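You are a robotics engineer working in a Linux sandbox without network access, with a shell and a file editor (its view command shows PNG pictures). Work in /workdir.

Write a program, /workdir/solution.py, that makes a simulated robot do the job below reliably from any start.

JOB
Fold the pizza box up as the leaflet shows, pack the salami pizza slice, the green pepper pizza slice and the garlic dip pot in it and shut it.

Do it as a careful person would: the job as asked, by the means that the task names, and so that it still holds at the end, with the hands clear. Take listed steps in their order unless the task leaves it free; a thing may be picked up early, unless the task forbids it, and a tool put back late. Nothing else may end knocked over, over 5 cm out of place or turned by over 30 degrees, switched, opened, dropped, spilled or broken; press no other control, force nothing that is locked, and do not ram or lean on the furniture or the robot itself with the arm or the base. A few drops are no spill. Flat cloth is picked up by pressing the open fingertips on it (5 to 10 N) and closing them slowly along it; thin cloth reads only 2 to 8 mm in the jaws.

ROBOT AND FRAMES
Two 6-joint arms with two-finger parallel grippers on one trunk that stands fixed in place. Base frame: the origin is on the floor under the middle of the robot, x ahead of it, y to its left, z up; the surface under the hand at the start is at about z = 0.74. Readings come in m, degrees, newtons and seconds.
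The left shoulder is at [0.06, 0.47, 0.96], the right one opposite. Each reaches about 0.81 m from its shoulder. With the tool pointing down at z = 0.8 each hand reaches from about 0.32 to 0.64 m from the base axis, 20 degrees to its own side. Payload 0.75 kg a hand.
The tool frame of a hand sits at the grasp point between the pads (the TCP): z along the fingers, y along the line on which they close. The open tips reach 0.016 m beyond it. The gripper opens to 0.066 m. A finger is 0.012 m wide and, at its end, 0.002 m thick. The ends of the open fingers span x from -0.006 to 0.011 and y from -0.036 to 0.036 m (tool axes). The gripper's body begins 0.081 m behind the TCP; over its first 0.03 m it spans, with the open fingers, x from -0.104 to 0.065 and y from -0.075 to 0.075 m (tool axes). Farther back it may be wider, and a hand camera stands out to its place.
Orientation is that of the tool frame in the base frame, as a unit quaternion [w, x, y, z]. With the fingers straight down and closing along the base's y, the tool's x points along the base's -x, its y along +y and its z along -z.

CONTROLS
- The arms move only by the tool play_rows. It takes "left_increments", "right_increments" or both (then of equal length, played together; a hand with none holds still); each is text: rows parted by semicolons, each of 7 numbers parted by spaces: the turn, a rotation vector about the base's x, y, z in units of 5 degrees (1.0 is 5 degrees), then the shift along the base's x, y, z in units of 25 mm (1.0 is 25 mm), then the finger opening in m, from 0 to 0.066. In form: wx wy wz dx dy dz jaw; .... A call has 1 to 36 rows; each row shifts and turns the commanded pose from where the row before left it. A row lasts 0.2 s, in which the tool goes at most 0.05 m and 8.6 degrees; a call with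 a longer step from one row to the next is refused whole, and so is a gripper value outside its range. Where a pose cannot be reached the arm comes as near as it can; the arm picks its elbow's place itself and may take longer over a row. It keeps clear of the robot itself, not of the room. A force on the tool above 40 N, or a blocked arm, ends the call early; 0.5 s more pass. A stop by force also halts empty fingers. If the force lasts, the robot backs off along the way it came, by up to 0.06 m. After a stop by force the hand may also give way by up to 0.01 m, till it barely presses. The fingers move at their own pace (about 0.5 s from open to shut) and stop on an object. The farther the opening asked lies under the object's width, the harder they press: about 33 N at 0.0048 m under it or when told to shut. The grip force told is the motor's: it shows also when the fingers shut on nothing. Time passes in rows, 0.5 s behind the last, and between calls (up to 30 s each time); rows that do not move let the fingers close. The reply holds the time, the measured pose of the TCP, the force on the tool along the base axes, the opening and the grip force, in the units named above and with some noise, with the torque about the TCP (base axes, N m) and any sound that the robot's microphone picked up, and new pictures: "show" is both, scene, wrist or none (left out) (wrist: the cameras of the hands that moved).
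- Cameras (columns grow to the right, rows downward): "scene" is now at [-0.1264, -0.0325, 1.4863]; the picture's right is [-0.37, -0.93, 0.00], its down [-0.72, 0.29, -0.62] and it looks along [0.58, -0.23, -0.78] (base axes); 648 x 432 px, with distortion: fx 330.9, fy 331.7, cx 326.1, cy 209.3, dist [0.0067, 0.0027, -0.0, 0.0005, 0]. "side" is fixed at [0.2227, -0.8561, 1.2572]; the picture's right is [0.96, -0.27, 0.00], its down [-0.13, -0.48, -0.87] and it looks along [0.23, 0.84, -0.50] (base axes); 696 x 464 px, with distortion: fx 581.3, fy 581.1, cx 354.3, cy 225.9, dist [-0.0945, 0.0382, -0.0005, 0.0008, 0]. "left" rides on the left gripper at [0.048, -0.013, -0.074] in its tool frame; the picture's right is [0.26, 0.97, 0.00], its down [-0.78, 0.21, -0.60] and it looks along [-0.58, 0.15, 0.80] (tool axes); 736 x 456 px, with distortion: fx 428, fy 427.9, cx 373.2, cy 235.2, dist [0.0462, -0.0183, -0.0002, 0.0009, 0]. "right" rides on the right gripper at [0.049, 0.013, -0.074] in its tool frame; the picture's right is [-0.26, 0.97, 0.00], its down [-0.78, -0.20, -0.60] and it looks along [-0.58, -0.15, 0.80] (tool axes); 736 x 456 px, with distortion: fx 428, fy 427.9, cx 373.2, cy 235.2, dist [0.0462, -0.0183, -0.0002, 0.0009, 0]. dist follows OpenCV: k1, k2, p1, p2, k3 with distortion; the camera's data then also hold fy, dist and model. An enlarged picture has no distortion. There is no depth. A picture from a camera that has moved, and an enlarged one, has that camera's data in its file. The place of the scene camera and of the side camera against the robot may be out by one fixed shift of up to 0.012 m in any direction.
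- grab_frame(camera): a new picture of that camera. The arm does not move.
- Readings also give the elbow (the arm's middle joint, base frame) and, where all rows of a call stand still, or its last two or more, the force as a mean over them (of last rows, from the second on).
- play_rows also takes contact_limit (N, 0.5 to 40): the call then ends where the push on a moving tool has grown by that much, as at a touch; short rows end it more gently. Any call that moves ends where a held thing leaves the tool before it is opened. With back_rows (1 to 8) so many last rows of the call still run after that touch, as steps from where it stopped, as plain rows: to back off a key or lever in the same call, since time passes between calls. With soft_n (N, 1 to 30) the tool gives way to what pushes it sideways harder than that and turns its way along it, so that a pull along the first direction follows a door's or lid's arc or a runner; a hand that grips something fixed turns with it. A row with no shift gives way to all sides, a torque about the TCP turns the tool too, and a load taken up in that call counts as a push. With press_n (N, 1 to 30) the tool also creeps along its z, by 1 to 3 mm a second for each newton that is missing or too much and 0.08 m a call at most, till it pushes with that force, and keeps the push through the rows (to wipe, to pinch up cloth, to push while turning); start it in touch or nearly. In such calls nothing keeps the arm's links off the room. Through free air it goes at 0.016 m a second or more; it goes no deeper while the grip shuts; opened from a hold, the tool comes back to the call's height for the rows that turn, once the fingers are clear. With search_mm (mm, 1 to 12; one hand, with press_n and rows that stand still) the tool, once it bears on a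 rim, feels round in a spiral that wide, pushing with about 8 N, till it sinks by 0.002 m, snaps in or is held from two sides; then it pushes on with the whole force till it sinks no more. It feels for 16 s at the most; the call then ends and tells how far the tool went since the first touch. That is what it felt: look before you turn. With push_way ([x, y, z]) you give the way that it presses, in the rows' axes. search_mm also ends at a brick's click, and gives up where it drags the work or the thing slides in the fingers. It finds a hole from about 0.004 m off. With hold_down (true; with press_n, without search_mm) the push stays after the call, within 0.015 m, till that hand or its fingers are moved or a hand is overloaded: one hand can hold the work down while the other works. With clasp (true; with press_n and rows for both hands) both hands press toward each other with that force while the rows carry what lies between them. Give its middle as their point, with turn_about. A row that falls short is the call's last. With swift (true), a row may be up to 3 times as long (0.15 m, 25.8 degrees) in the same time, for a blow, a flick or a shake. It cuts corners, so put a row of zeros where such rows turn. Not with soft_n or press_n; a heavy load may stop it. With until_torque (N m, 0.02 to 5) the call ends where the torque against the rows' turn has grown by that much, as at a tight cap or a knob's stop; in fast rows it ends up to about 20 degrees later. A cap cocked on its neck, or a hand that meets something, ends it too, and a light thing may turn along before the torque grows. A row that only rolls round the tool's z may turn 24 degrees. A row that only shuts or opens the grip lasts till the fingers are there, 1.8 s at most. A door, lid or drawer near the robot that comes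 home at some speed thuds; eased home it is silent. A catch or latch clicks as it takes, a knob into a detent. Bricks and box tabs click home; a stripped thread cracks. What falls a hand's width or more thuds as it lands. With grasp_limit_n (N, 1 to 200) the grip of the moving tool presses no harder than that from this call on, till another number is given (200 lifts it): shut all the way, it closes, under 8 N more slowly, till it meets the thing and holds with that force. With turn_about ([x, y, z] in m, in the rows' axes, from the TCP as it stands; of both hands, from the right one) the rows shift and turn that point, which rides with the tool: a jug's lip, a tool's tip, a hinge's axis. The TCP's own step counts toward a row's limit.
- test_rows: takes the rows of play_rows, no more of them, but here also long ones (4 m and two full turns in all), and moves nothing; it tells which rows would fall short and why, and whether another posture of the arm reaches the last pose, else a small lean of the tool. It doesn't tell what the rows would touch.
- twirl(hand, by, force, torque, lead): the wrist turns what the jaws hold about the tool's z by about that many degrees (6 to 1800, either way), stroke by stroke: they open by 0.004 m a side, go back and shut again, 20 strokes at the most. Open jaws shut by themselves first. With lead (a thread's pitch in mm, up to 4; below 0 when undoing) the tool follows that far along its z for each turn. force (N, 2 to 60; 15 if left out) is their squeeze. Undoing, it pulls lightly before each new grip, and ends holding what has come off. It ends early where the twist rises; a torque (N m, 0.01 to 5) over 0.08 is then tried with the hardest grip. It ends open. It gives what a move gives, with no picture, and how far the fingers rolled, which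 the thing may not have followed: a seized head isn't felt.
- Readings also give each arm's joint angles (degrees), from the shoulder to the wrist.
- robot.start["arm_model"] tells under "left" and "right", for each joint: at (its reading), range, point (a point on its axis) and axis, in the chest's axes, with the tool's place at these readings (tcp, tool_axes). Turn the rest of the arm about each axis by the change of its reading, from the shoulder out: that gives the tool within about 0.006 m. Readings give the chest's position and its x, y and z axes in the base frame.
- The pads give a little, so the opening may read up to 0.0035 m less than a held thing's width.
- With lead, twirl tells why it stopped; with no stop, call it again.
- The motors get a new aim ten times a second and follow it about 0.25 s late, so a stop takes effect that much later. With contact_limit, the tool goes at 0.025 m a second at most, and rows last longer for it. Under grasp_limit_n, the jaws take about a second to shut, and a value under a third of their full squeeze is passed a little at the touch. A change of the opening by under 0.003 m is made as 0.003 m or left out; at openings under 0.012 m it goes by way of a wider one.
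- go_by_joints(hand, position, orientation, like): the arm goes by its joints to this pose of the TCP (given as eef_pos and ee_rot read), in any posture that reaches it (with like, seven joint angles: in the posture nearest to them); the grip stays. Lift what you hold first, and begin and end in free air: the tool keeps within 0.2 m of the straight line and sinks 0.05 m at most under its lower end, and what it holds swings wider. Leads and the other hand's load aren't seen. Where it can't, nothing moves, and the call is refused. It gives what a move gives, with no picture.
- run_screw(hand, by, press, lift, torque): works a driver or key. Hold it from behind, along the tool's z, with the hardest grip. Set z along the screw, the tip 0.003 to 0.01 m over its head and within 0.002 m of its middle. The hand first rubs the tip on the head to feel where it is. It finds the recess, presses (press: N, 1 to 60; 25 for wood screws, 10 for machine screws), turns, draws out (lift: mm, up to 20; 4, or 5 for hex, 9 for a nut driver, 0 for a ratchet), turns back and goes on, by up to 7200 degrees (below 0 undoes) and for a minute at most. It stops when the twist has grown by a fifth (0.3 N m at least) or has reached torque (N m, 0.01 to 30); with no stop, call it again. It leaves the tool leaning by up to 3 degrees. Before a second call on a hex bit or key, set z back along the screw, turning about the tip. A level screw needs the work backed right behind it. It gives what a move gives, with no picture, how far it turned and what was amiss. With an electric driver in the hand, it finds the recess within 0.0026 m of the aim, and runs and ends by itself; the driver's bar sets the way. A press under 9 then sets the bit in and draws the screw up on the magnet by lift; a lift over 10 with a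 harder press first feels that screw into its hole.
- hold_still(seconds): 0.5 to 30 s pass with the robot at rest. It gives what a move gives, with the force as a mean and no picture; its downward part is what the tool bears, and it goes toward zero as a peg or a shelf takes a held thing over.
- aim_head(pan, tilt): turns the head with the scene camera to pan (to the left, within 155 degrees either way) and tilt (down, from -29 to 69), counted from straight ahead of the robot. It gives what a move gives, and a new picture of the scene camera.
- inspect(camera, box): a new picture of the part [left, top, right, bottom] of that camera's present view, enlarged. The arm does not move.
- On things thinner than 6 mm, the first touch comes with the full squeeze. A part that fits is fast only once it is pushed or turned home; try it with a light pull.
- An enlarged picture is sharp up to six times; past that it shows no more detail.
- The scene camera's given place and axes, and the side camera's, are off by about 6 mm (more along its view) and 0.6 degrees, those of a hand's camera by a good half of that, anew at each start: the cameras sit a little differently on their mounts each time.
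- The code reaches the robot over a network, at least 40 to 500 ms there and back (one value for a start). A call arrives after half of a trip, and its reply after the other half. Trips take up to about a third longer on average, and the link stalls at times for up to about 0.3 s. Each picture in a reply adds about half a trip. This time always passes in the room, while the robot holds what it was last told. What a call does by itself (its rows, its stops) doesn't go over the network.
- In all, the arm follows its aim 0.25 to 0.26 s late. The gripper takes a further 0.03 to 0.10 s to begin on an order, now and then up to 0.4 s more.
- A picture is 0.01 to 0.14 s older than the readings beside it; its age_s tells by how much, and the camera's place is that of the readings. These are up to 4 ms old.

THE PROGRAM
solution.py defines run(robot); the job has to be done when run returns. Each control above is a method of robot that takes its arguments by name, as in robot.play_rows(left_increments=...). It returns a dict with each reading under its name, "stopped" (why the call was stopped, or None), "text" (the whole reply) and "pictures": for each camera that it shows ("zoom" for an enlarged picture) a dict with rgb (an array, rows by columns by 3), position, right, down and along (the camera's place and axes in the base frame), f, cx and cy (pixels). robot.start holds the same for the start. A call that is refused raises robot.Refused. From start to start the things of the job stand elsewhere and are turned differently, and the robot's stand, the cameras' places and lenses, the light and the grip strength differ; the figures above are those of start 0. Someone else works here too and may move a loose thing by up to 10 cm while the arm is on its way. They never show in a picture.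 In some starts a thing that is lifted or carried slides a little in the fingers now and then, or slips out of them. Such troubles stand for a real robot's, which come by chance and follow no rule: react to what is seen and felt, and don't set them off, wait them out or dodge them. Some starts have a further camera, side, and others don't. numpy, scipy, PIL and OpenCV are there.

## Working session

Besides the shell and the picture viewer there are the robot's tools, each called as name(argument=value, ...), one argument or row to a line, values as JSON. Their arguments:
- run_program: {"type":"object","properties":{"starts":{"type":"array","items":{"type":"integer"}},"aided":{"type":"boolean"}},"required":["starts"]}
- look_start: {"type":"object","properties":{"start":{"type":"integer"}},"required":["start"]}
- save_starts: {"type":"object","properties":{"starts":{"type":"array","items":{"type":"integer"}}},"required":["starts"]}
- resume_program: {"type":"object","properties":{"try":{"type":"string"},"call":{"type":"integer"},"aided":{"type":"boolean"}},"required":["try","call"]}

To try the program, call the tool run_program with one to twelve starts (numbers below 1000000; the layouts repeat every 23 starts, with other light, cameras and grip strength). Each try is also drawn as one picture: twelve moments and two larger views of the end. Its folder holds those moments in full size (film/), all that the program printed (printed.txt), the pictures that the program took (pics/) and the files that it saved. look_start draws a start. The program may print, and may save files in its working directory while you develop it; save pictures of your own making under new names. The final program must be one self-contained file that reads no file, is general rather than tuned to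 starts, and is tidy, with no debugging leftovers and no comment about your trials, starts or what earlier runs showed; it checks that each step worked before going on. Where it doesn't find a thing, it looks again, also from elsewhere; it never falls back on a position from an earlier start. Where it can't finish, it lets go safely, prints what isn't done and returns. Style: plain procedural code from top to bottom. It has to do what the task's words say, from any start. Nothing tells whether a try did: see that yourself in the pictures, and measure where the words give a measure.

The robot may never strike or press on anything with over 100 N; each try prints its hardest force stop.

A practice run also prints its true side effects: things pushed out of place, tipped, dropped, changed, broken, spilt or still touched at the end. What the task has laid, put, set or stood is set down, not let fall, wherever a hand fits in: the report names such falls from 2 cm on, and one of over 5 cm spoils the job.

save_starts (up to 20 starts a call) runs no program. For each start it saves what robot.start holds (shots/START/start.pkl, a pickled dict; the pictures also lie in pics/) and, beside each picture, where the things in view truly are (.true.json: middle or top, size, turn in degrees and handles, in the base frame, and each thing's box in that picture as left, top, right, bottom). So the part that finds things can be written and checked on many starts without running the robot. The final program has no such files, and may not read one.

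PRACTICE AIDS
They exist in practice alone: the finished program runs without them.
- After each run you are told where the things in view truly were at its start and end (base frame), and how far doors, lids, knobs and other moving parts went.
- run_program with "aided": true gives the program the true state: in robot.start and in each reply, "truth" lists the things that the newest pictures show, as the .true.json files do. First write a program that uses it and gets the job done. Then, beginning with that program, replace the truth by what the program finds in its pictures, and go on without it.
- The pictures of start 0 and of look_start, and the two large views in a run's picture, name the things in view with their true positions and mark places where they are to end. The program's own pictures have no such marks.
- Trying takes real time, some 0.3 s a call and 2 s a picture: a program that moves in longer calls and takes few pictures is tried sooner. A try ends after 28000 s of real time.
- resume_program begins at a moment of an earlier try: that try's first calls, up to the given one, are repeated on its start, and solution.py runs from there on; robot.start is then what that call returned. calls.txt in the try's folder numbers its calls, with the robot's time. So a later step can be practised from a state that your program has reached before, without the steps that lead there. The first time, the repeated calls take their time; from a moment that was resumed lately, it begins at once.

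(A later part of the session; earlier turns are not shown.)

```bash
cd /workdir; ls; wc -l dev/*.py; cat dev/core.py
```

```text
dev
geo.py
last.sh
lg.sh
m.png
mont.py
pics
runs
shots
solution.py
start0
summ.py
tc.py
     2 dev/arm15.py
     8 dev/build.py
    28 dev/cal1.py
    10 dev/cal2.py
    45 dev/cal3.py
   322 dev/core.py
    64 dev/dry.py
    19 dev/e1.py
    18 dev/e2.py
    25 dev/e3.py
    27 dev/e4.py
    30 dev/e5.py
    12 dev/e6.py
    34 dev/e7.py
    14 dev/grid.py
    57 dev/hooks.py
    24 dev/kin0.py
    21 dev/lagfit.py
    61 dev/lib0.py
   119 dev/lib1.py
   131 dev/lib2.py
     5 dev/main.py
     7 dev/p2.py
    43 dev/plan.py
     7 dev/stiff.py
    15 dev/stiff2.py
    23 dev/stiff3.py
    63 dev/t1.py
   121 dev/t2.py
   191 dev/t3.py
   219 dev/t4.py
   256 dev/t5.py
    12 dev/tips.py
    12 dev/top.py
   190 dev/tx.py
    43 dev/vis0.py
    19 dev/x1.py
  2297 total
import re

import cv2
import numpy as np
from scipy.optimize import least_squares
from scipy.spatial.transform import Rotation

# Lengths are in mm, angles in degrees, forces in N. Places are given in the
# table frame: the base frame, raised to the table's top.
TABLE = 740.0
HANDS = ("left", "right")
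X, Y, Z = np.eye(3)
WORLD = np.eye(4)

JOINTS = [0, 1, 3, 4, 5, 6]
STIFFNESS = np.array([80, 250, 225, 38, 110, 20]) * 1000.0
FRICTION_LAG = np.array([0.18, 0.68, 0.45, 0.08, 0.1, 0.27])
OPEN = 66.0

S = {}      # what is known of the room
ARM = {}    # what is known of each arm


class Trouble(Exception):
    pass


# ---------------------------------------------------------------- geometry

def turn(axis, angle=1.0):
    return cv2.Rodrigues(np.radians(np.array(axis, float) * angle))[0]


def turn_of(R):
    return np.degrees(Rotation.from_matrix(R).as_rotvec())


def unit(v):
    return np.array(v, float) / np.linalg.norm(v)


def sin(a):
    return np.sin(np.radians(a))


def cos(a):
    return np.cos(np.radians(a))


def frame(origin, R=np.eye(3)):
    T = np.eye(4)
    T[:3, :3], T[:3, 3] = R, origin
    return T


def apply(T, points):
    return np.array(points, float) @ T[:3, :3].T + T[:3, 3]


def unapply(T, points):
    return (np.array(points, float) - T[:3, 3]) @ T[:3, :3]


def tool(along, closing):
    z = unit(along)
    y = unit(closing - z * np.dot(closing, z))
    return np.array([np.cross(y, z), y, z]).T


# -------------------------------------------------------------------- arms

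def kinematics(hand, q):
    """Place, axes and Jacobian (per radian) of the TCP at six joint angles."""
    model = ARM[hand]["model"]
    R, t, points, axes = np.eye(3), S["chest"], [], []
    for angle, j in zip(q, JOINTS):
        axis, point = unit(model["axis"][j]), np.array(model["point"][j]) * 1000
        points.append(R @ point + t)
        axes.append(R @ axis)
        Q = turn(axis, angle - model["at"][j])
        R, t = R @ Q, t + R @ (point - Q @ point)
    p = R @ model["tcp"] * 1000 + t
    jacobian = np.vstack([np.cross(axes, p - np.array(points)).T, np.transpose(axes)])
    return p, R @ np.transpose(model["tool_axes"]), jacobian


def solve_joints(hand, p, R, q):
    weight = np.array([0.001] * 3 + [1] * 3)
    q = np.array(q, float)
    for _ in range(40):
        p1, R1, jacobian = kinematics(hand, q)
        miss = np.r_[p - p1, np.radians(turn_of(R @ R1.T))] * weight
        if np.abs(miss).max() < 5e-5:
            break
        J = jacobian * weight[:, None]
        step = np.degrees(np.linalg.solve(J.T @ J + 1e-4 * np.eye(6), J.T @ miss))
        q += step * min(1, 20 / np.abs(step).max())
        q[2] = max(q[2], 2)
    return q


def read_pose(hand):
    w, *v = S["reply"][hand + "_ee_rot"]
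    p = np.array(S["reply"][hand + "_eef_pos"]) * 1000 - Z * TABLE
    return p, Rotation.from_quat([*v, w]).as_matrix()


def read_joints(hand):
    q = np.array(S["reply"][hand + "_joint angles"])[JOINTS]
    return solve_joints(hand, *read_pose(hand), q)


def pose(hand):
    return kinematics(hand, read_joints(hand) + ARM[hand]["offset"])[:2]


def gap(hand):
    return S["reply"][hand + "_finger_gap"] * 1000


def where(hand, tip, T=WORLD):
    p, R = pose(hand)
    return unapply(T, p + R @ tip)


def fingertip(side, jaw=OPEN):
    return np.array([1, side * jaw / 2, 16.0])


MID_TIP = fingertip(0)


def way(T, point, R, jaw, tip=MID_TIP, force=(0, 0, 0)):
    """A waypoint: the tool's point `tip` is at `point` of frame T and pushes with `force`."""
    Q = T[:3, :3]
    return dict(point=apply(T, point), R=Q @ R, jaw=jaw, tip=np.array(tip, float),
                force=Q @ np.array(force, float))


def tcp_of(w):
    return w["point"] - w["R"] @ w["tip"]


def take_stock(hand):
    """Makes the pose that the hand has reached its aim."""
    arm = ARM[hand]
    arm["sent"] = read_pose(hand)
    arm["q"] = read_joints(hand) + arm["offset"]
    arm["bias"] = np.zeros(6)
    arm["aim"] = way(WORLD, *pose(hand), arm["aim"]["jaw"], np.zeros(3))


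def between(a, b, share):
    mix = {k: a[k] + (b[k] - a[k]) * share for k in ("point", "jaw", "tip", "force")}
    return dict(mix, R=turn(turn_of(b["R"] @ a["R"].T), share) @ a["R"])


def row_for(hand, w):
    """The row that brings the hand to w, allowing for the joints' friction, sag and give."""
    arm = ARM[hand]
    q = solve_joints(hand, tcp_of(w), w["R"], arm["q"])
    arm["drift"] = np.clip(arm["drift"] + (q - arm["q"]) / 0.1, -1, 1)
    arm["q"], arm["aim"] = q, w
    _, R, jacobian = kinematics(hand, q)
    sag = np.array([0, -0.55, -0.95, jacobian[3:, 3] @ np.cross(R[:, 2], Z), 0, 0])
    load = jacobian.T @ np.r_[w["force"], np.cross(R @ w["tip"], w["force"])]
    q = q - arm["offset"] + arm["bias"] + FRICTION_LAG * arm["drift"] + sag + np.degrees(load / STIFFNESS)
    p, R, _ = kinematics(hand, q)
    p0, R0 = arm["sent"]
    spin, shift = turn_of(R @ R0.T), p - p0
    spin *= 8.5 / max(8.5, np.linalg.norm(spin))
    shift *= 49 / max(49, np.linalg.norm(shift))
    arm["sent"] = (p0 + shift, turn(spin) @ R0)
    return " ".join("%.4f" % v for v in [*spin / 5, *shift / 25, np.clip(w["jaw"], 0, OPEN) / 1000])


def control(name, **arguments):
    reply = getattr(S["robot"], name)(**arguments)
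    if "left_eef_pos" in reply:
        S["reply"] = reply
    return reply


def move(ways, step=30, rest=1, **options):
    """Takes one hand or both through their waypoints, leg by leg together. False if it was stopped."""
    paths = {hand: [ARM[hand]["aim"]] for hand in ways}
    for leg in range(max(map(len, ways.values()))):
        ends, count = {}, 1
        for hand in ways:
            a, b = paths[hand][-1], ways[hand][min(leg, len(ways[hand]) - 1)]
            a = dict(a, point=tcp_of(a) + a["R"] @ b["tip"], tip=b["tip"]) \
                if np.linalg.norm(a["tip"] - b["tip"]) > abs(a["jaw"] - b["jaw"]) / 2 + 0.1 else a
            ends[hand] = a, b
            count = max(count, np.linalg.norm(b["point"] - a["point"]) / step,
                        np.linalg.norm(turn_of(b["R"] @ a["R"].T)) / min(7, step),
                        np.linalg.norm(b["force"] - a["force"]) / 4)
        count = int(np.ceil(count))
        for hand in ways:
            paths[hand] += [between(*ends[hand], (k + 1) / count) for k in range(count)]
    paths = {hand: path[1:] + path[-1:] * rest for hand, path in paths.items()}
    while any(paths.values()):
        rows = {hand + "_increments": ";".join(row_for(hand, w) for w in path[:36]) for hand, path in paths.items()}
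        stopped = control("play_rows", **rows, **options)["stopped"]
        done = 36
        if stopped and ("left the tool" not in stopped or S.get("carrying")):
            for hand in paths:
                take_stock(hand)
            return False
        if stopped:
            # Card has only slid between the jaws: go on from that row.
            done = int(re.search(r"row (\d+)", stopped).group(1))
            for hand, path in paths.items():
                ARM[hand].update(sent=read_pose(hand), q=read_joints(hand) + ARM[hand]["offset"])
                path.insert(done, path[done - 1])
        paths = {hand: path[done:] for hand, path in paths.items()}
    return True


def go(hand, *ways, **options):
    return move({hand: list(ways)}, **options)


def swing(hand, w):
    """Waypoints to w through free air, by the joints, so that the wrist stays within its range."""
    start = ARM[hand]["q"]
    end = solve_joints(hand, tcp_of(w), w["R"], [45, 20, 90, 0, 60, 0])
    end[5] = (end[5] + 180) % 360 - 180
    count = int(np.abs(end - start).max() / 20) + 1
    low = min(tcp_of(w)[2], tcp_of(ARM[hand]["aim"])[2])
    ways = []
    for k in range(1, count):
        p, R, _ = kinematics(hand, start + (end - start) * k / count)
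        ways.append(way(WORLD, [p[0], p[1], max(p[2], low)], R, w["jaw"], np.zeros(3)))
    return ways + [w]


def travel(hand, w, *then, **options):
    return go(hand, *swing(hand, w), *then, **options)


def miss(hand):
    aim = ARM[hand]["aim"]
    return aim["point"] - where(hand, aim["tip"])


def settle(*hands, within=1.2):
    """Removes what is left of the error in free air."""
    for _ in range(3):
        hands = [hand for hand in hands if np.linalg.norm(miss(hand)) > within]
        if not hands:
            return
        for hand in hands:
            arm = ARM[hand]
            q = read_joints(hand) + arm["offset"]
            arm["bias"] = 0.7 * arm["bias"] + np.clip(arm["q"] - q, -2, 2) * 0.7
            arm["q"] = q
        move({hand: [ARM[hand]["aim"]] for hand in hands}, rest=2)


def wake(robot):
    S.update(robot=robot, reply=robot.start)
    S["chest"] = np.array(robot.start["chest position"]) * 1000 - Z * TABLE
    for hand, side in zip(HANDS, (1, -1)):
        ARM[hand] = dict(model=robot.start["arm_model"][hand], side=side, offset=np.zeros(6),
                         drift=np.zeros(6), aim=dict(jaw=OPEN))
        take_stock(hand)
        ARM[hand]["sent"] = (read_pose(hand)[0] + [2.5, -1.5 * side, 7.5], tool(-Z, Y))


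# --------------------------------------------------------------- the blank
# The box's frame has its origin on the table under the middle of the floor;
# x points to the far side wall, y to the front wall. A panel is given by its
# parent, a point on its crease, the way it reaches from there and its outline.

CARD = 3.0


def mirrored(outline):
    return [(-x, y) for x, y in outline[::-1]]


def whole(half):
    return half + mirrored(half)


PANELS = {
    "floor": (None, (0, 0), 0, whole([(91.5, -96.6), (91.5, 96.6)])),
    "front wall": ("floor", (0, 96.6), 90, whole([(92.5, 96.6), (92.5, 145.5)])),
    "wall top": ("front wall", (0, 145.5), 90, whole([(89, 145.5), (89, 152.2)])),
    "inner wall": ("wall top", (0, 152.2), 90, whole([(88.7, 152.2), (86, 200.2), (68, 200.2), (66, 203.1),
                                                      (34, 203.1), (32, 200.2)])),
    "back wall": ("floor", (0, -96.6), -90, whole([(91.3, -145.6), (91.3, -96.6)])),
    "lid": ("back wall", (0, -145.6), -90, whole([(87, -328.8), (87, -145.6)])),
    "flap": ("lid", (0, -328.8), -90, whole([(70.5, -368.3), (81.5, -328.8)])),
}
for name, parent, (x, y), heading, outline in [
        ("side", "floor", (91.5, 0), 0, [(91.5, -93.6), (140.6, -93.6), (140.6, 93.6), (91.5, 93.6)]),
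        ("front ear", "%s side", (117, 93.2), 90, [(95, 93.6), (138.8, 93.6), (138.8, 133), (128.5, 153.5), (95, 153.5)]),
        ("back ear", "%s side", (117, -93.2), -90, [(94.5, -149.3), (128.5, -149.3), (138.5, -130), (138.5, -93.6), (94.5, -93.6)]),
        ("wing", "lid", (87, -251), 0, [(87, -321), (128, -305.5), (128, -197), (118.5, -176), (109, -163), (101, -156.5),
                                        (95, -153.5), (87, -152)])]:
    PANELS["far " + name] = (parent.replace("%s", "far"), (x, y), heading, outline)
    PANELS["near " + name] = (parent.replace("%s", "near"), (-x, y), 180 - heading, mirrored(outline))


def crease_on_blank(name):
    _, point, heading, _ = PANELS[name]
    return frame([*point, CARD / 2], turn(Z, heading))


def panel_frame(name, box, folds):
    """Takes points of the flat blank to where they are with the box and its folds as given."""
    if name == "floor":
        return box
    C = crease_on_blank(name)
    return panel_frame(PANELS[name][0], box, folds) @ C @ frame([0, 0, 0], turn(Y, -folds[name])) @ np.linalg.inv(C)


def crease(name):
    """A crease's frame: y along it, x the way its panel reaches when open, z the way it folds."""
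    return panel_frame(PANELS[name][0], S["box"], S["folds"]) @ crease_on_blank(name)
```

```bash
cd /workdir/dev; cat hooks.py; cat main.py; cat build.py
```

```text
# ------------------------------------------------------------ development hooks
import pickle, base64, zlib
np.set_printoptions(precision=1,suppress=True,linewidth=200)
D=dict(n=0,T={},log=[],tag='')
TN={'far side':'left side','near side':'right side','far front ear':'left front ear','near front ear':'right front ear','far back ear':'left back ear','near back ear':'right back ear','far wing':'left lid wing','near wing':'right lid wing','flap':'lid flap'}
def note(*a):
    with open('log.txt','a') as f: print(D['n'],*a,file=f)
def control(name,**kw):
    r=getattr(S['robot'],name)(**kw); D['n']+=1
    if 'left_eef_pos' in r: S['reply']=r
    if 'truth' in r: D['T'].update({t['name'].replace('pizza box ',''):t for t in r['truth']})
    d={k:v for k,v in r.items() if k not in('pictures','arm_model')}
    d['pictures']={c:{k:v for k,v in p.items() if k!='rgb'} for c,p in r.get('pictures',{}).items()}
    for c,p in r.get('pictures',{}).items(): cv2.imwrite('p%03d_%s.jpg'%(D['n'],c),p['rgb'][:,:,::-1],[1,96])
    d.update(n=D['n'],name=name,kw=kw,state=state() if r.get('pictures') else None,aim={h:ARM[h]['aim'] for h in HANDS},sent={h:ARM[h]['sent'] for h in HANDS},T=dict(D['T']))
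    D['log'].append(d)
    if r.get('stopped'): note('STOP',r['stopped'][:70])
    for l in r['text'].split('\n'):
        if any(w in l for w in('sound','heard','short','click','thud','reach','itself')): note('>>',l[:200])
    if 'out of reach' in r['text'] or (r.get('stopped') and 'left the tool' not in r['stopped']):
        D['bad']=D.get('bad',0)+1
        if D['bad']>2: raise Trouble('abort')
    return r
def state():
    s={k:v for k,v in S.items() if k!='robot' and not k.startswith('_')}
    s['reply']={k:v for k,v in S['reply'].items() if k not in('pictures','truth','text','arm_model')}
    return pickle.dumps((s,ARM,D['n'],D['T']))
def mark(name):
    open('mark_%s.pkl'%name,'wb').write(state()); note('MARK',name)
def true_folds():
    return {p:D['T'].get(TN.get(p,p),{}).get('now',0) for p in PANELS if p!='floor'}
def true_box():
    t=D['T']['pizza box'];c=np.array(t['centre'])*1000;c[2]=0
    return frame(c,turn(Z,t['yaw']-180))
def aided_look():
    if 'dry' in D: return
    control('grab_frame',camera='scene');S['box']=true_box();S['folds']=true_folds()
def st(tag,hand,T=None,parts=()):
    if 'dry' in D: return
    T=S['box'] if T is None else T;a=ARM[hand]['aim'];Q=T[:3,:3].T;t=D['T']['pizza box'];f=true_folds();b=np.linalg.inv(S['box'])@true_box()
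    note(tag,hand[0],where(hand,a['tip'],T),'rot',Q@turn_of(pose(hand)[1]@a['R'].T),'F',np.round(Q@S['reply'][hand+'_ft_force']).astype(int),'gap %.1f'%gap(hand),'box %.0f %.0f %.0f'%(b[0,3],b[1,3],turn_of(b[:3,:3])[2]),'tilt %d'%t['tilt'] if t['tilt'] else '',*[f[p] for p in parts])
def peek(cam='scene',size=420,P=(0,0,30)):
    if 'dry' in D: return
    c=S['cams'][cam];d=(apply(S['box'],P)+Z*TABLE)/1000-c['position'];z=d@c['along'];u=c['f']*(d@c['right'])/z+c['cx'];v=c['f']*(d@c['down'])/z+c['cy'];s=c['f']*size/1000/z
    return control('inspect',camera=cam,box=[max(0,int(u-s*.75)),max(0,int(v-s/2)),min(int(2*c['cx'])-16,int(u+s*.75)),min(int(2*c['cy'])-16,int(v+s/2))])
def run(robot):
    if RESUME:
        s,a,D['n'],D['T']=pickle.loads(zlib.decompress(base64.b64decode(RESUME)));S.update(s);ARM.update(a);S['robot']=robot
    else:
        wake(robot);S['cams']={k:{a:b for a,b in p.items() if a!='rgb'} for k,p in robot.start['pictures'].items()}
        D['T'].update({t['name'].replace('pizza box ',''):t for t in robot.start.get('truth',[])})
    try: main()
    except Trouble as e: note('TROUBLE',e)
    finally:
        note('END',{k:v for k,v in true_folds().items() if abs(v)>1})
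        pickle.dump(D['log'],open('log.pkl','wb'))
def main():
    names=[f.__name__ for f in STEPS]
    for f in STEPS[names.index(FROM) if FROM else 0:]:
        mark(f.__name__);f()
    mark('end')
import sys,base64,zlib,pickle,glob
# build.py "parts" [run mark]
src=''.join(open('/workdir/dev/'+f+'.py').read()+'\n' for f in sys.argv[1].split())
res=''
if len(sys.argv)>2:
    d=glob.glob('/workdir/runs/%s*'%sys.argv[2])[0];b=open(d+'/mark_%s.pkl'%sys.argv[3],'rb').read()
    res=base64.b64encode(zlib.compress(b)).decode();print('resume',d.split('/')[-1],'call',pickle.loads(b)[2])
open('/workdir/solution.py','w').write(src+'RESUME=%r\nFROM=%r\n'%(res,sys.argv[3] if res else None))
```

```bash
cd /workdir/dev; cat t5.py
```

```text
def set_offsets():
    if 'dry' in D: return
    for h,o in(('left',[0.78,-0.08,0.5,-2.61,-1.04,3.45]),('right',[-0.99,-0.01,-0.7,1.95,2.1,-2.27])):
        ARM[h]['offset']=np.array(o);sent=ARM[h]['sent'];take_stock(h);ARM[h]['sent']=sent
look=aided_look
def other_hand(hand): return HANDS[hand=='left']
def reaching(hand,point,least=10):
    """Tool axes that lean in the arm's own plane, as far as the reach asks for."""
    out=(point-S['chest']-np.array(ARM[hand]['model']['point'][1])*1000)*[1,1,0]
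    lean=np.degrees(np.arcsin(np.clip((np.linalg.norm(out)-540)/216,sin(least),0.75)))
    return tool(unit(out)*sin(lean)-Z*cos(lean),np.cross(Z,out))
def parked(hand):
    p=np.array([300,430*ARM[hand]['side'],190.])
    return way(WORLD,p,reaching(hand,p,0),OPEN)
def on_card(hand,spot,height,force=(0,0,0),T=None):
    T=S['box'] if T is None else T
    s=ARM[hand]['side'];lean,jaw=spot[2:] or (30,OPEN)
    return way(T,[*spot[:2],height],tool(-Z*cos(lean)-s*Y*sin(lean),s*X),jaw,(6,0,16),force)
def shifted(w,by,**changes): return dict(w,point=w['point']+by,**changes)
def risen(hand,height=110):
    w=ARM[hand]['aim'];return shifted(w,Z*max(0,height-w['point'][2]),force=np.zeros(3))
def clear(*hands):
    move({h:[risen(h)] for h in hands},rest=0)
    move({h:swing(h,parked(h)) for h in hands})
def hold(hand,spot,press):
    travel(hand,on_card(hand,spot,110),on_card(hand,spot,12));settle(hand,within=3)
    go(hand,on_card(hand,spot,CARD),on_card(hand,spot,CARD,-press*Z),step=4)
def let_go(*hands):
    move({h:[dict(ARM[h]['aim'],force=np.zeros(3)),shifted(ARM[h]['aim'],12*Z,force=np.zeros(3))] for h in hands},step=6,rest=0)
    clear(*hands)
def carry(x,y,heading,Y0=40):
    D['tag']='carry';hand='left';goal=frame([x,y,0],turn(Z,heading))
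    def at(T,h,jaw): return dict(on_card(hand,(91.5,Y0,15,jaw),h,T=T),tip=MID_TIP)
    B=S['box'];travel(hand,at(B,110,36),at(B,30,36));settle(hand,within=2)
    go(hand,at(B,30,0),rest=4,grasp_limit_n=10);st('grip',hand)
    go(hand,at(goal,30,0),step=6);settle(hand,within=1.5);st('there',hand,goal)
    go(hand,at(goal,30,30),rest=2,grasp_limit_n=200);S['box']=goal;clear(hand)
def slide_to(x,y,spots={'left':(0,30),'right':(0,-237)}):
    D['tag']='slide'
    goal=frame([x,y,0])
    move({h:swing(h,on_card(h,spots[h],110)) for h in HANDS},rest=0)
    move({h:[on_card(h,spots[h],12)] for h in HANDS});settle(*HANDS,within=3)
    move({h:[on_card(h,spots[h],CARD),on_card(h,spots[h],CARD,-9*Z)] for h in HANDS},step=5)
    drag={h:4*unit(apply(goal,[*spots[h],0])-apply(S['box'],[*spots[h],0]))-9*Z for h in HANDS}
    move({h:[on_card(h,spots[h],CARD,drag[h],goal),on_card(h,spots[h],CARD,drag[h],goal),on_card(h,spots[h],CARD,-9*Z,goal)] for h in HANDS},step=6,rest=2)
    for h in HANDS: st('slid',h,goal)
    for h in HANDS: ARM[h]['aim']=shifted(ARM[h]['aim'],-miss(h)*[1,1,0])
    S['box']=goal;let_go(*HANDS)
def scoop(lean,cant,side):
    """Tool axes in a crease's frame: the jaws close across the crease."""
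    up=X*sin(lean)+Z*cos(lean)
    return tool(-up*cos(cant)-Y*sin(cant),side*(X*cos(lean)-Z*sin(lean)))
def radial(a): return X*cos(a)+Z*sin(a)
def holding(hand,spot,press,against=np.zeros(3)):
    """The holder's waypoint; it meets most of the level push of the other hand."""
    return on_card(hand,spot,CARD,-press*Z-0.8*(S['box'][:3,:3].T@against)*[1,1,0])
def work(hand,ways,spot,press=22,**options):
    other=other_hand(hand)
    return move({hand:ways,other:[holding(other,spot,press,w['force']) for w in ways]},**options)
def angle_of(p): return np.degrees(np.arctan2(p[2],p[0]))%360 if p[0]<0 else np.degrees(np.arctan2(p[2],p[0]))
def nudge(hand,by):
    arm=ARM[hand];arm['bias']=arm['bias']+solve_joints(hand,tcp_of(arm['aim'])+by,arm['aim']['R'],arm['q'])-arm['q']
def follow(hand,spot,at,C,angles,calls,tag,ps,inward=0,again=0,step=6):
    """Carries a panel round its crease; what the hand falls behind is made up for in the next stretch."""
    for arc in np.array_split(angles,calls)+[angles[-1:]]*again:
        work(hand,[at(a) for a in arc],spot,step=step);st('%s %d'%(tag,arc[-1]),hand,C,ps)
        out=C[:3,:3]@unit(where(hand,ARM[hand]['aim']['tip'],C)*[1,0,1]);ahead=np.cross(out,C[:3,1])
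        lag=np.clip(miss(hand)@ahead,-10,10)
        if again and arc[-1]==angles[-1] and abs(lag)<1.5: break
        nudge(hand,0.7*lag*ahead+inward*np.clip(miss(hand)@out,-8,8)*out)
def fold_up(name,hand,spot,length,top,place,need=7,ps=(),flip=-1):
    D['tag']=name;ps=[name,*ps]
    C=crease(name);C=C@frame([0,unapply(C,apply(S['box'],[*place,0]))[1],0])
    own,away=S['box'][:3,1]*ARM[hand]['side'],S['box'][:3,0]
    sense=np.sign((own+away)@C[:3,1]);side=flip*sense
    def at(point,force,lean=16,cant=25,toe=4,jaw=OPEN):
        R=turn(Z,toe*sense)@scoop(lean,cant*sense,side)
        return way(C,point,R,jaw,fingertip(side,jaw)+6*sense*side*X,force)
    push=max(7,1.7*need)
    def flat(out,height,force): return at([length+out,0,height],force,6,-3,-8)
    travel(hand,flat(7,110,0*Z),flat(7,9,0*Z));settle(hand)
    go(hand,flat(7,-1,-5*Z),step=4)
    work(hand,[flat(1.7,-1,-(push+2)*X-5*Z)],spot,step=2);st('edge',hand,C,ps)
    work(hand,[at([length+1.5,0,-1.5],-(push+1)*X-4*Z,6,25,-8),at([length-2,0,-1.5],-(push+2)*X-3*Z)],spot,step=2.5);st('toe',hand,C,ps)
    def under(a,off=0,load=1):
        depth=np.interp(a,[30,72],[5,length*0.25])
        p=radial(a)*length-radial(max(a,72))*depth-radial(a+90)*(CARD/2+off)
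        cam=np.interp(a,[132,142],[0,10*('side' in name)])
        force=(need*min(1,a/15)+cam)*radial(a+90)-np.interp(a,[15,30,45,90],[push,need,0.55*need,0.15*need])*radial(a)
        return at(p,force*load,jaw=np.interp(a,[30,70],[OPEN,30]))
    follow(hand,spot,under,C,np.arange(8,45,2.),5,'lift',ps)
    follow(hand,spot,under,C,np.arange(min(top,132),45,-3.)[::-1],4,'over',ps,0.4,step=8)
    if top>132: follow(hand,spot,under,C,np.arange(top,132,-2.)[::-1],3,'more',ps,0.4,again=3,step=8)
    st('held',hand,C,ps)
    rest=0.665*(top-15)-10
    ARM[hand]['bias']*=0
    work(hand,[under(a,min(5,(top-a)/8),0) for a in np.linspace(top-5,rest,10)],spot,step=10);st('back',hand,C,ps)
    if 'dry' in D:
        S['folds'][name]=0.665*(top-15)-3
        if 'side' in name: S['folds'].update({name[:-4]+'front ear':-40,name[:-4]+'back ear':-40})
    go(hand,shifted(ARM[hand]['aim'],C[:3,:3]@(radial(min(85,rest))*(0.25*length+5)+4*X)),step=10,rest=0);go(hand,risen(hand))
def finger(side,jaw):
    return np.array([[1+x*(6+d/3),side*(jaw/2+y),16-d] for d in range(0,50,2) for x in(-1,1) for y in(0.035*d,2+0.4*d)])
def push_ear(name,hand,over,tilt=0):
    D['tag']=name;ps=[name,PANELS[name][0]]
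    C=crease(name);up=np.sign(C[2,1])*Y
    side=-np.sign((C[:3,:3].T@on_card(hand,(0,0),0)['R']@turn(Z,180))[2,1])
    def at(a,height=0,off=0,F=0):
        R=C[:3,:3].T@on_card(hand,(0,0,30+tilt*np.interp(a,[-30,60],[1,0]),0),0)['R']@turn(Z,180)
        jaw=np.interp(a,[-20,30],[OPEN,40]);tip=fingertip(side,jaw)
        shape=(finger(side,jaw)-tip)@R.T;shape=shape[shape@up<38]
        n=radial(a+90)
        return way(C,radial(a)*42-n*((shape@n).max()+CARD/2+off)+up*(height-16),R,jaw,tip,F*n)
    now=S['folds'][name]
    travel(hand,at(now,100,12),at(now,0,12));settle(hand,within=3)
    for arc in np.array_split(np.linspace(now,over,28),4):
        go(hand,*[at(a,F=2.5) for a in arc],step=8,rest=1+2*(arc[-1]==over));st('push %d'%arc[-1],hand,C,ps)
    go(hand,*[at(a,off=3) for a in np.linspace(over-15,75,6)],at(75,100,5),step=12);st('free',hand,C,ps)
    if 'dry' in D: S['folds'][name]=90
def chain(a,top,inner,r=48):
    """A point on the inner wall's outer face, in the front crease's frame."""
    return 48.9*radial(a)+6.7*radial(a+top)+r*radial(a+top+inner)-radial(a+top+inner+90)*CARD/2
def press_wall(name,hand):
    D['tag']='press '+name;C=crease(name)@frame([0,unapply(crease(name),apply(S['box'],[0,50,0]))[1],0])
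    R=C[:3,:3].T@on_card(hand,(0,0),0)['R']@turn(Z,180);jaw=50;tip=fingertip(np.sign(R[0,1]),jaw)
    def at(a,up=0,F=0): return way(C,radial(a)*32-radial(a+90)*CARD/2+up*Z,R,jaw,tip,F*radial(a+90))
    travel(hand,at(55,70),at(55));settle(hand,within=2)
    go(hand,at(80,0,1),at(96,0,4),step=4,rest=5);st('in',hand,C,[name])
    go(hand,at(60),at(60,70),step=10);st('out',hand,C,[name])
FPS=['front wall','wall top','inner wall','far front ear','near front ear','far side','near side']
FSPOT=(0,-35,40,0)
def roll_front():
    D['tag']='roll';hand='left';spot=FSPOT;ps=FPS[:3]
    C=crease('front wall')
    def pusher(a,top,inner,F=0*Z,off=0):
        b=a+top+inner;lean=np.interp(top+inner,[80,150],[40,0]);p=chain(a,top,inner,np.interp(top+inner,[110,150],[35,42]))
        return way(C,p-radial(b+90)*(off+np.interp(top+inner,[120,150],[2,0])),scoop(lean,0,1),56,fingertip(-1,56),F)
    go(hand,shifted(pusher(49,1,1,off=25),45*Z),pusher(49,1,1,off=25),pusher(49,1,1,off=6));settle(hand,within=2);st('under',hand,C,ps)
    keys=np.array([[49,1,1,0,0],[90,7,6,-4,0],[90,30,13,-5,-4],[90,60,13,-2,-7],[90,92,16,2,-8],[90,95,55,6,-5]])
    for part in np.array_split(np.arange(0,5.01,0.2),5):
        ws=[]
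        for u in part:
            a,top,inner,fx,fz=[np.interp(u,range(6),k) for k in keys.T]
            ws.append(pusher(a,top,inner,fx*X+fz*Z))
        work(hand,ws,spot,step=5);st('roll %.1f'%u,hand,C,FPS)
        nudge(hand,0.4*np.clip(miss(hand),-4,4))
    def clamp(x,jaw,F,h=3): return way(C,[x,0,h],scoop(0,0,1),jaw,MID_TIP,F)
    mark('preclamp')
    work(hand,[clamp(-11,42,6*X-3*Z,2)],spot,step=3,rest=2);st('low',hand,C,ps)
    ARM[hand]['bias']*=0
    work(hand,[clamp(-11,24,8*X),clamp(-8,0,10*X+5*Z)],spot,rest=5);st('clamp',hand,C,ps)
    for f,up in((10,8),(14,8),(18,8)):
        if gap(hand)<11: break
        work(hand,[clamp(1.5-gap(hand)/2+2,0,f*X+up*Z)],spot,rest=6);st('out %d'%f,hand,C,ps)
    x=where(hand,fingertip(-1,gap(hand)),C)[0]
    def pad(h,F,jaw=24): return way(C,[x,0,h],scoop(0,0,1),jaw,fingertip(-1,jaw),F)
    ARM[hand]['aim']=pad(3,10*X+5*Z,gap(hand))
    work(hand,[pad(3,12*X),pad(16,12*X+8*Z)],spot,step=3);st('up',hand,C,ps)
    for h in(12,8,3):
        work(hand,[pad(h,10*X-9*Z)],spot,step=1,rest=3);st('drag',hand,C,ps)
    work(hand,[pad(3,5*X-4*Z)],spot,rest=10);st('wait',hand,C,ps)
    work(hand,[pad(3,0*X),shifted(pad(5,0*X),-6*C[:3,0])],spot,step=2,rest=3);st('free',hand,C,ps)
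    if 'dry' in D: S['folds'].update({'front wall':90,'wall top':90,'inner wall':90})
    go(hand,risen(hand))
    def at(h,f=0): return dict(on_card(hand,(0,90.5,0,OPEN),h,-f*Z),tip=np.array([1,0,16.]))
    travel(hand,at(110),at(60));settle(hand)
    for f in(5,22):
        go(hand,at(53,f),step=3,rest=5);st('ridge %d'%f,hand,C,ps)
    go(hand,at(53),at(80),step=8);st('off',hand,C,ps)
    clear(hand);let_go('right')
LPS=['back wall','lid','far wing','near wing','flap']
def shut_lid():
    D['tag']='lid';hand='right';ps=LPS;B=S['box']
    C=crease('back wall');C=C@frame([0,unapply(C,apply(B,[20,0,0]))[1],0])
    F=crease('front wall');side=LSIDE
    def rim(h,f=0): return way(B,[91.5,40,h],tool(-Z*cos(45)-Y*sin(45),Y*RSIDE),0,MID_TIP,-f*Z)
    travel('left',rim(120),rim(62));settle('left',within=2);go('left',rim(51),rim(51,12),step=3);st('rim','left',B,ps)
    def at(b,l,depth,F=0*Z,jaw=OPEN,up=0):
        p=49*radial(b)+183.2*radial(b+l)-radial(max(b+l,52))*depth-radial(b+l+90)*CARD/2+up*Z
        return way(C,p,scoop(40,0,side),jaw,fingertip(side,jaw),F)
    def flat(out,h,F): return way(C,[233+out,0,h],scoop(40,0,side),OPEN,fingertip(side),F)
    travel(hand,flat(12,110,0*Z),flat(12,9,0*Z));settle(hand)
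    go(hand,flat(12,0,-3*Z),flat(0,0,-7*X-2*Z),step=2.5,rest=2);st('edge',hand,C,ps)
    def arc(d):
        b=min(90,d-min(11,d/2));l=d-b
        return at(b,l,np.interp(d,[2,10,40,145,160],[0,5,18,18,75]),np.interp(d,[0,100,145,160],[1.5,1.8,1.8,3])*radial(d+90)-np.interp(d,[10,30,50],[6,3,0])*radial(d),np.interp(d,[145,155],[OPEN,0]))
    for ds in(np.arange(1,10.),np.arange(10,40,2.),np.arange(40,100,3.),np.arange(100,131,3.)):
        go(hand,*map(arc,ds),step=12);st('lid %d'%ds[-1],hand,C,ps)
    if 'dry' in D: S['folds'].update({'back wall':90,'lid':40})
    mark('half');peek()
    def tuck(y,z,f=0): return way(B,[0,y,z],tool(-Z*cos(45)-Y*sin(45),Y*RSIDE),0,MID_TIP,-f*Y)
    go('left',rim(51),rim(60),shifted(rim(70),70*B[:3,1]),tuck(135,64),step=10)
    for ds in(np.arange(132,146,2.),np.arange(146,161,1.),np.arange(161,169,1.)):
        go(hand,*map(arc,ds),step=8);st('lid %d'%ds[-1],hand,C,ps)
    if 'dry' in D: S['folds'].update({'back wall':90,'lid':77})
    go(hand,at(90,78,75,-7*Z,0),rest=3);st('landed',hand,C,ps);peek()
    settle('left')
    for y,f in((104,0),(96,3),(92,6),(88,7),(84,7)):
        go('left',tuck(y,63,f),step=2,rest=2);st('tuck %d'%y,'left',B,ps)
    go(hand,at(90,83,75,-9*Z,0),step=2,rest=3);st('in',hand,C,ps)
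    go('left',tuck(110,70),step=6)
    for f in(10,16):
        go(hand,at(90,90,75,-f*Z,0),step=2,rest=3);st('home %d'%f,hand,C,ps)
    if 'dry' in D: S['folds'].update({'back wall':90,'lid':90})
    def press(h,f): return way(B,[0,70,h],tool(-Z*cos(45)-Y*sin(45),Y*RSIDE),0,MID_TIP,-f*Z)
    go('left',press(75,0),press(53,0),press(53,15),step=4,rest=3);st('press','left',B,ps)
    let_go('right');let_go('left');look();st('end','left',B,ps);peek()
    control('hold_still',seconds=30);look();st('later','left',B,ps)
LSIDE=1;RSIDE=1
STEPS=[]
def step(f): STEPS.append(f);return f
@step
def begin():
    set_offsets()
    r=control('aim_head',pan=5,tilt=55)
    if 'dry' not in D: S['cams']['scene']={a:b for a,b in r['pictures']['scene'].items() if a!='rgb'}
    look()
@step
def near():
    slide_to(410,122);look()
    spot=(15,-2);hold('left',spot,22)
    fold_up('near side','right',spot,49.1,159,(0,-68),ps=['near front ear'],flip=1);clear('right');let_go('left');look()
@step
def far():
    spot=(0,-25,35,OPEN);hold('right',spot,22)
    fold_up('far side','left',spot,49.1,159,(0,42),ps=['far front ear']);look()
@step
def ears():
    let_go('right');carry(390,122,-12);look()
    hold('left',(0,15,15,OPEN),15)
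    for n in('far back ear','near back ear'): push_ear(n,'right',160)
    clear('right');let_go('left');look()
    hold('right',FSPOT,15)
    for n in('far front ear','near front ear'): push_ear(n,'left',160)
    look()
@step
def front():
    if min(S['folds'][n] for n in PANELS if 'ear' in n.split())<60: raise Trouble('ears')
    for n in('near side','far side'): press_wall(n,'left')
    fold_up('front wall','left',FSPOT,103.6,88,(0,0),3.5,FPS[1:])
@step
def roll():
    roll_front();look()
@step
def wings():
    if S['folds']['wall top']<85: raise Trouble('tabs')
    carry(402,148,0);look()
    spot=(0,-205,25,OPEN);hold('left',spot,22)
    fold_up('far wing','right',spot,41,160,(0,-285),8);clear('right');look()
    fold_up('near wing','right',spot,41,160,(0,-275),8,flip=1);clear('right');look()
    fold_up('flap','right',spot,39.5,142,(0,0),8);clear('right');let_go('left');look();peek(P=(0,-150,0),size=500)
@step
def close():
    if min(S['folds'][n] for n in LPS[2:])<70: raise Trouble('wings')
    carry(360,105,-6);look()
    shut_lid()
```

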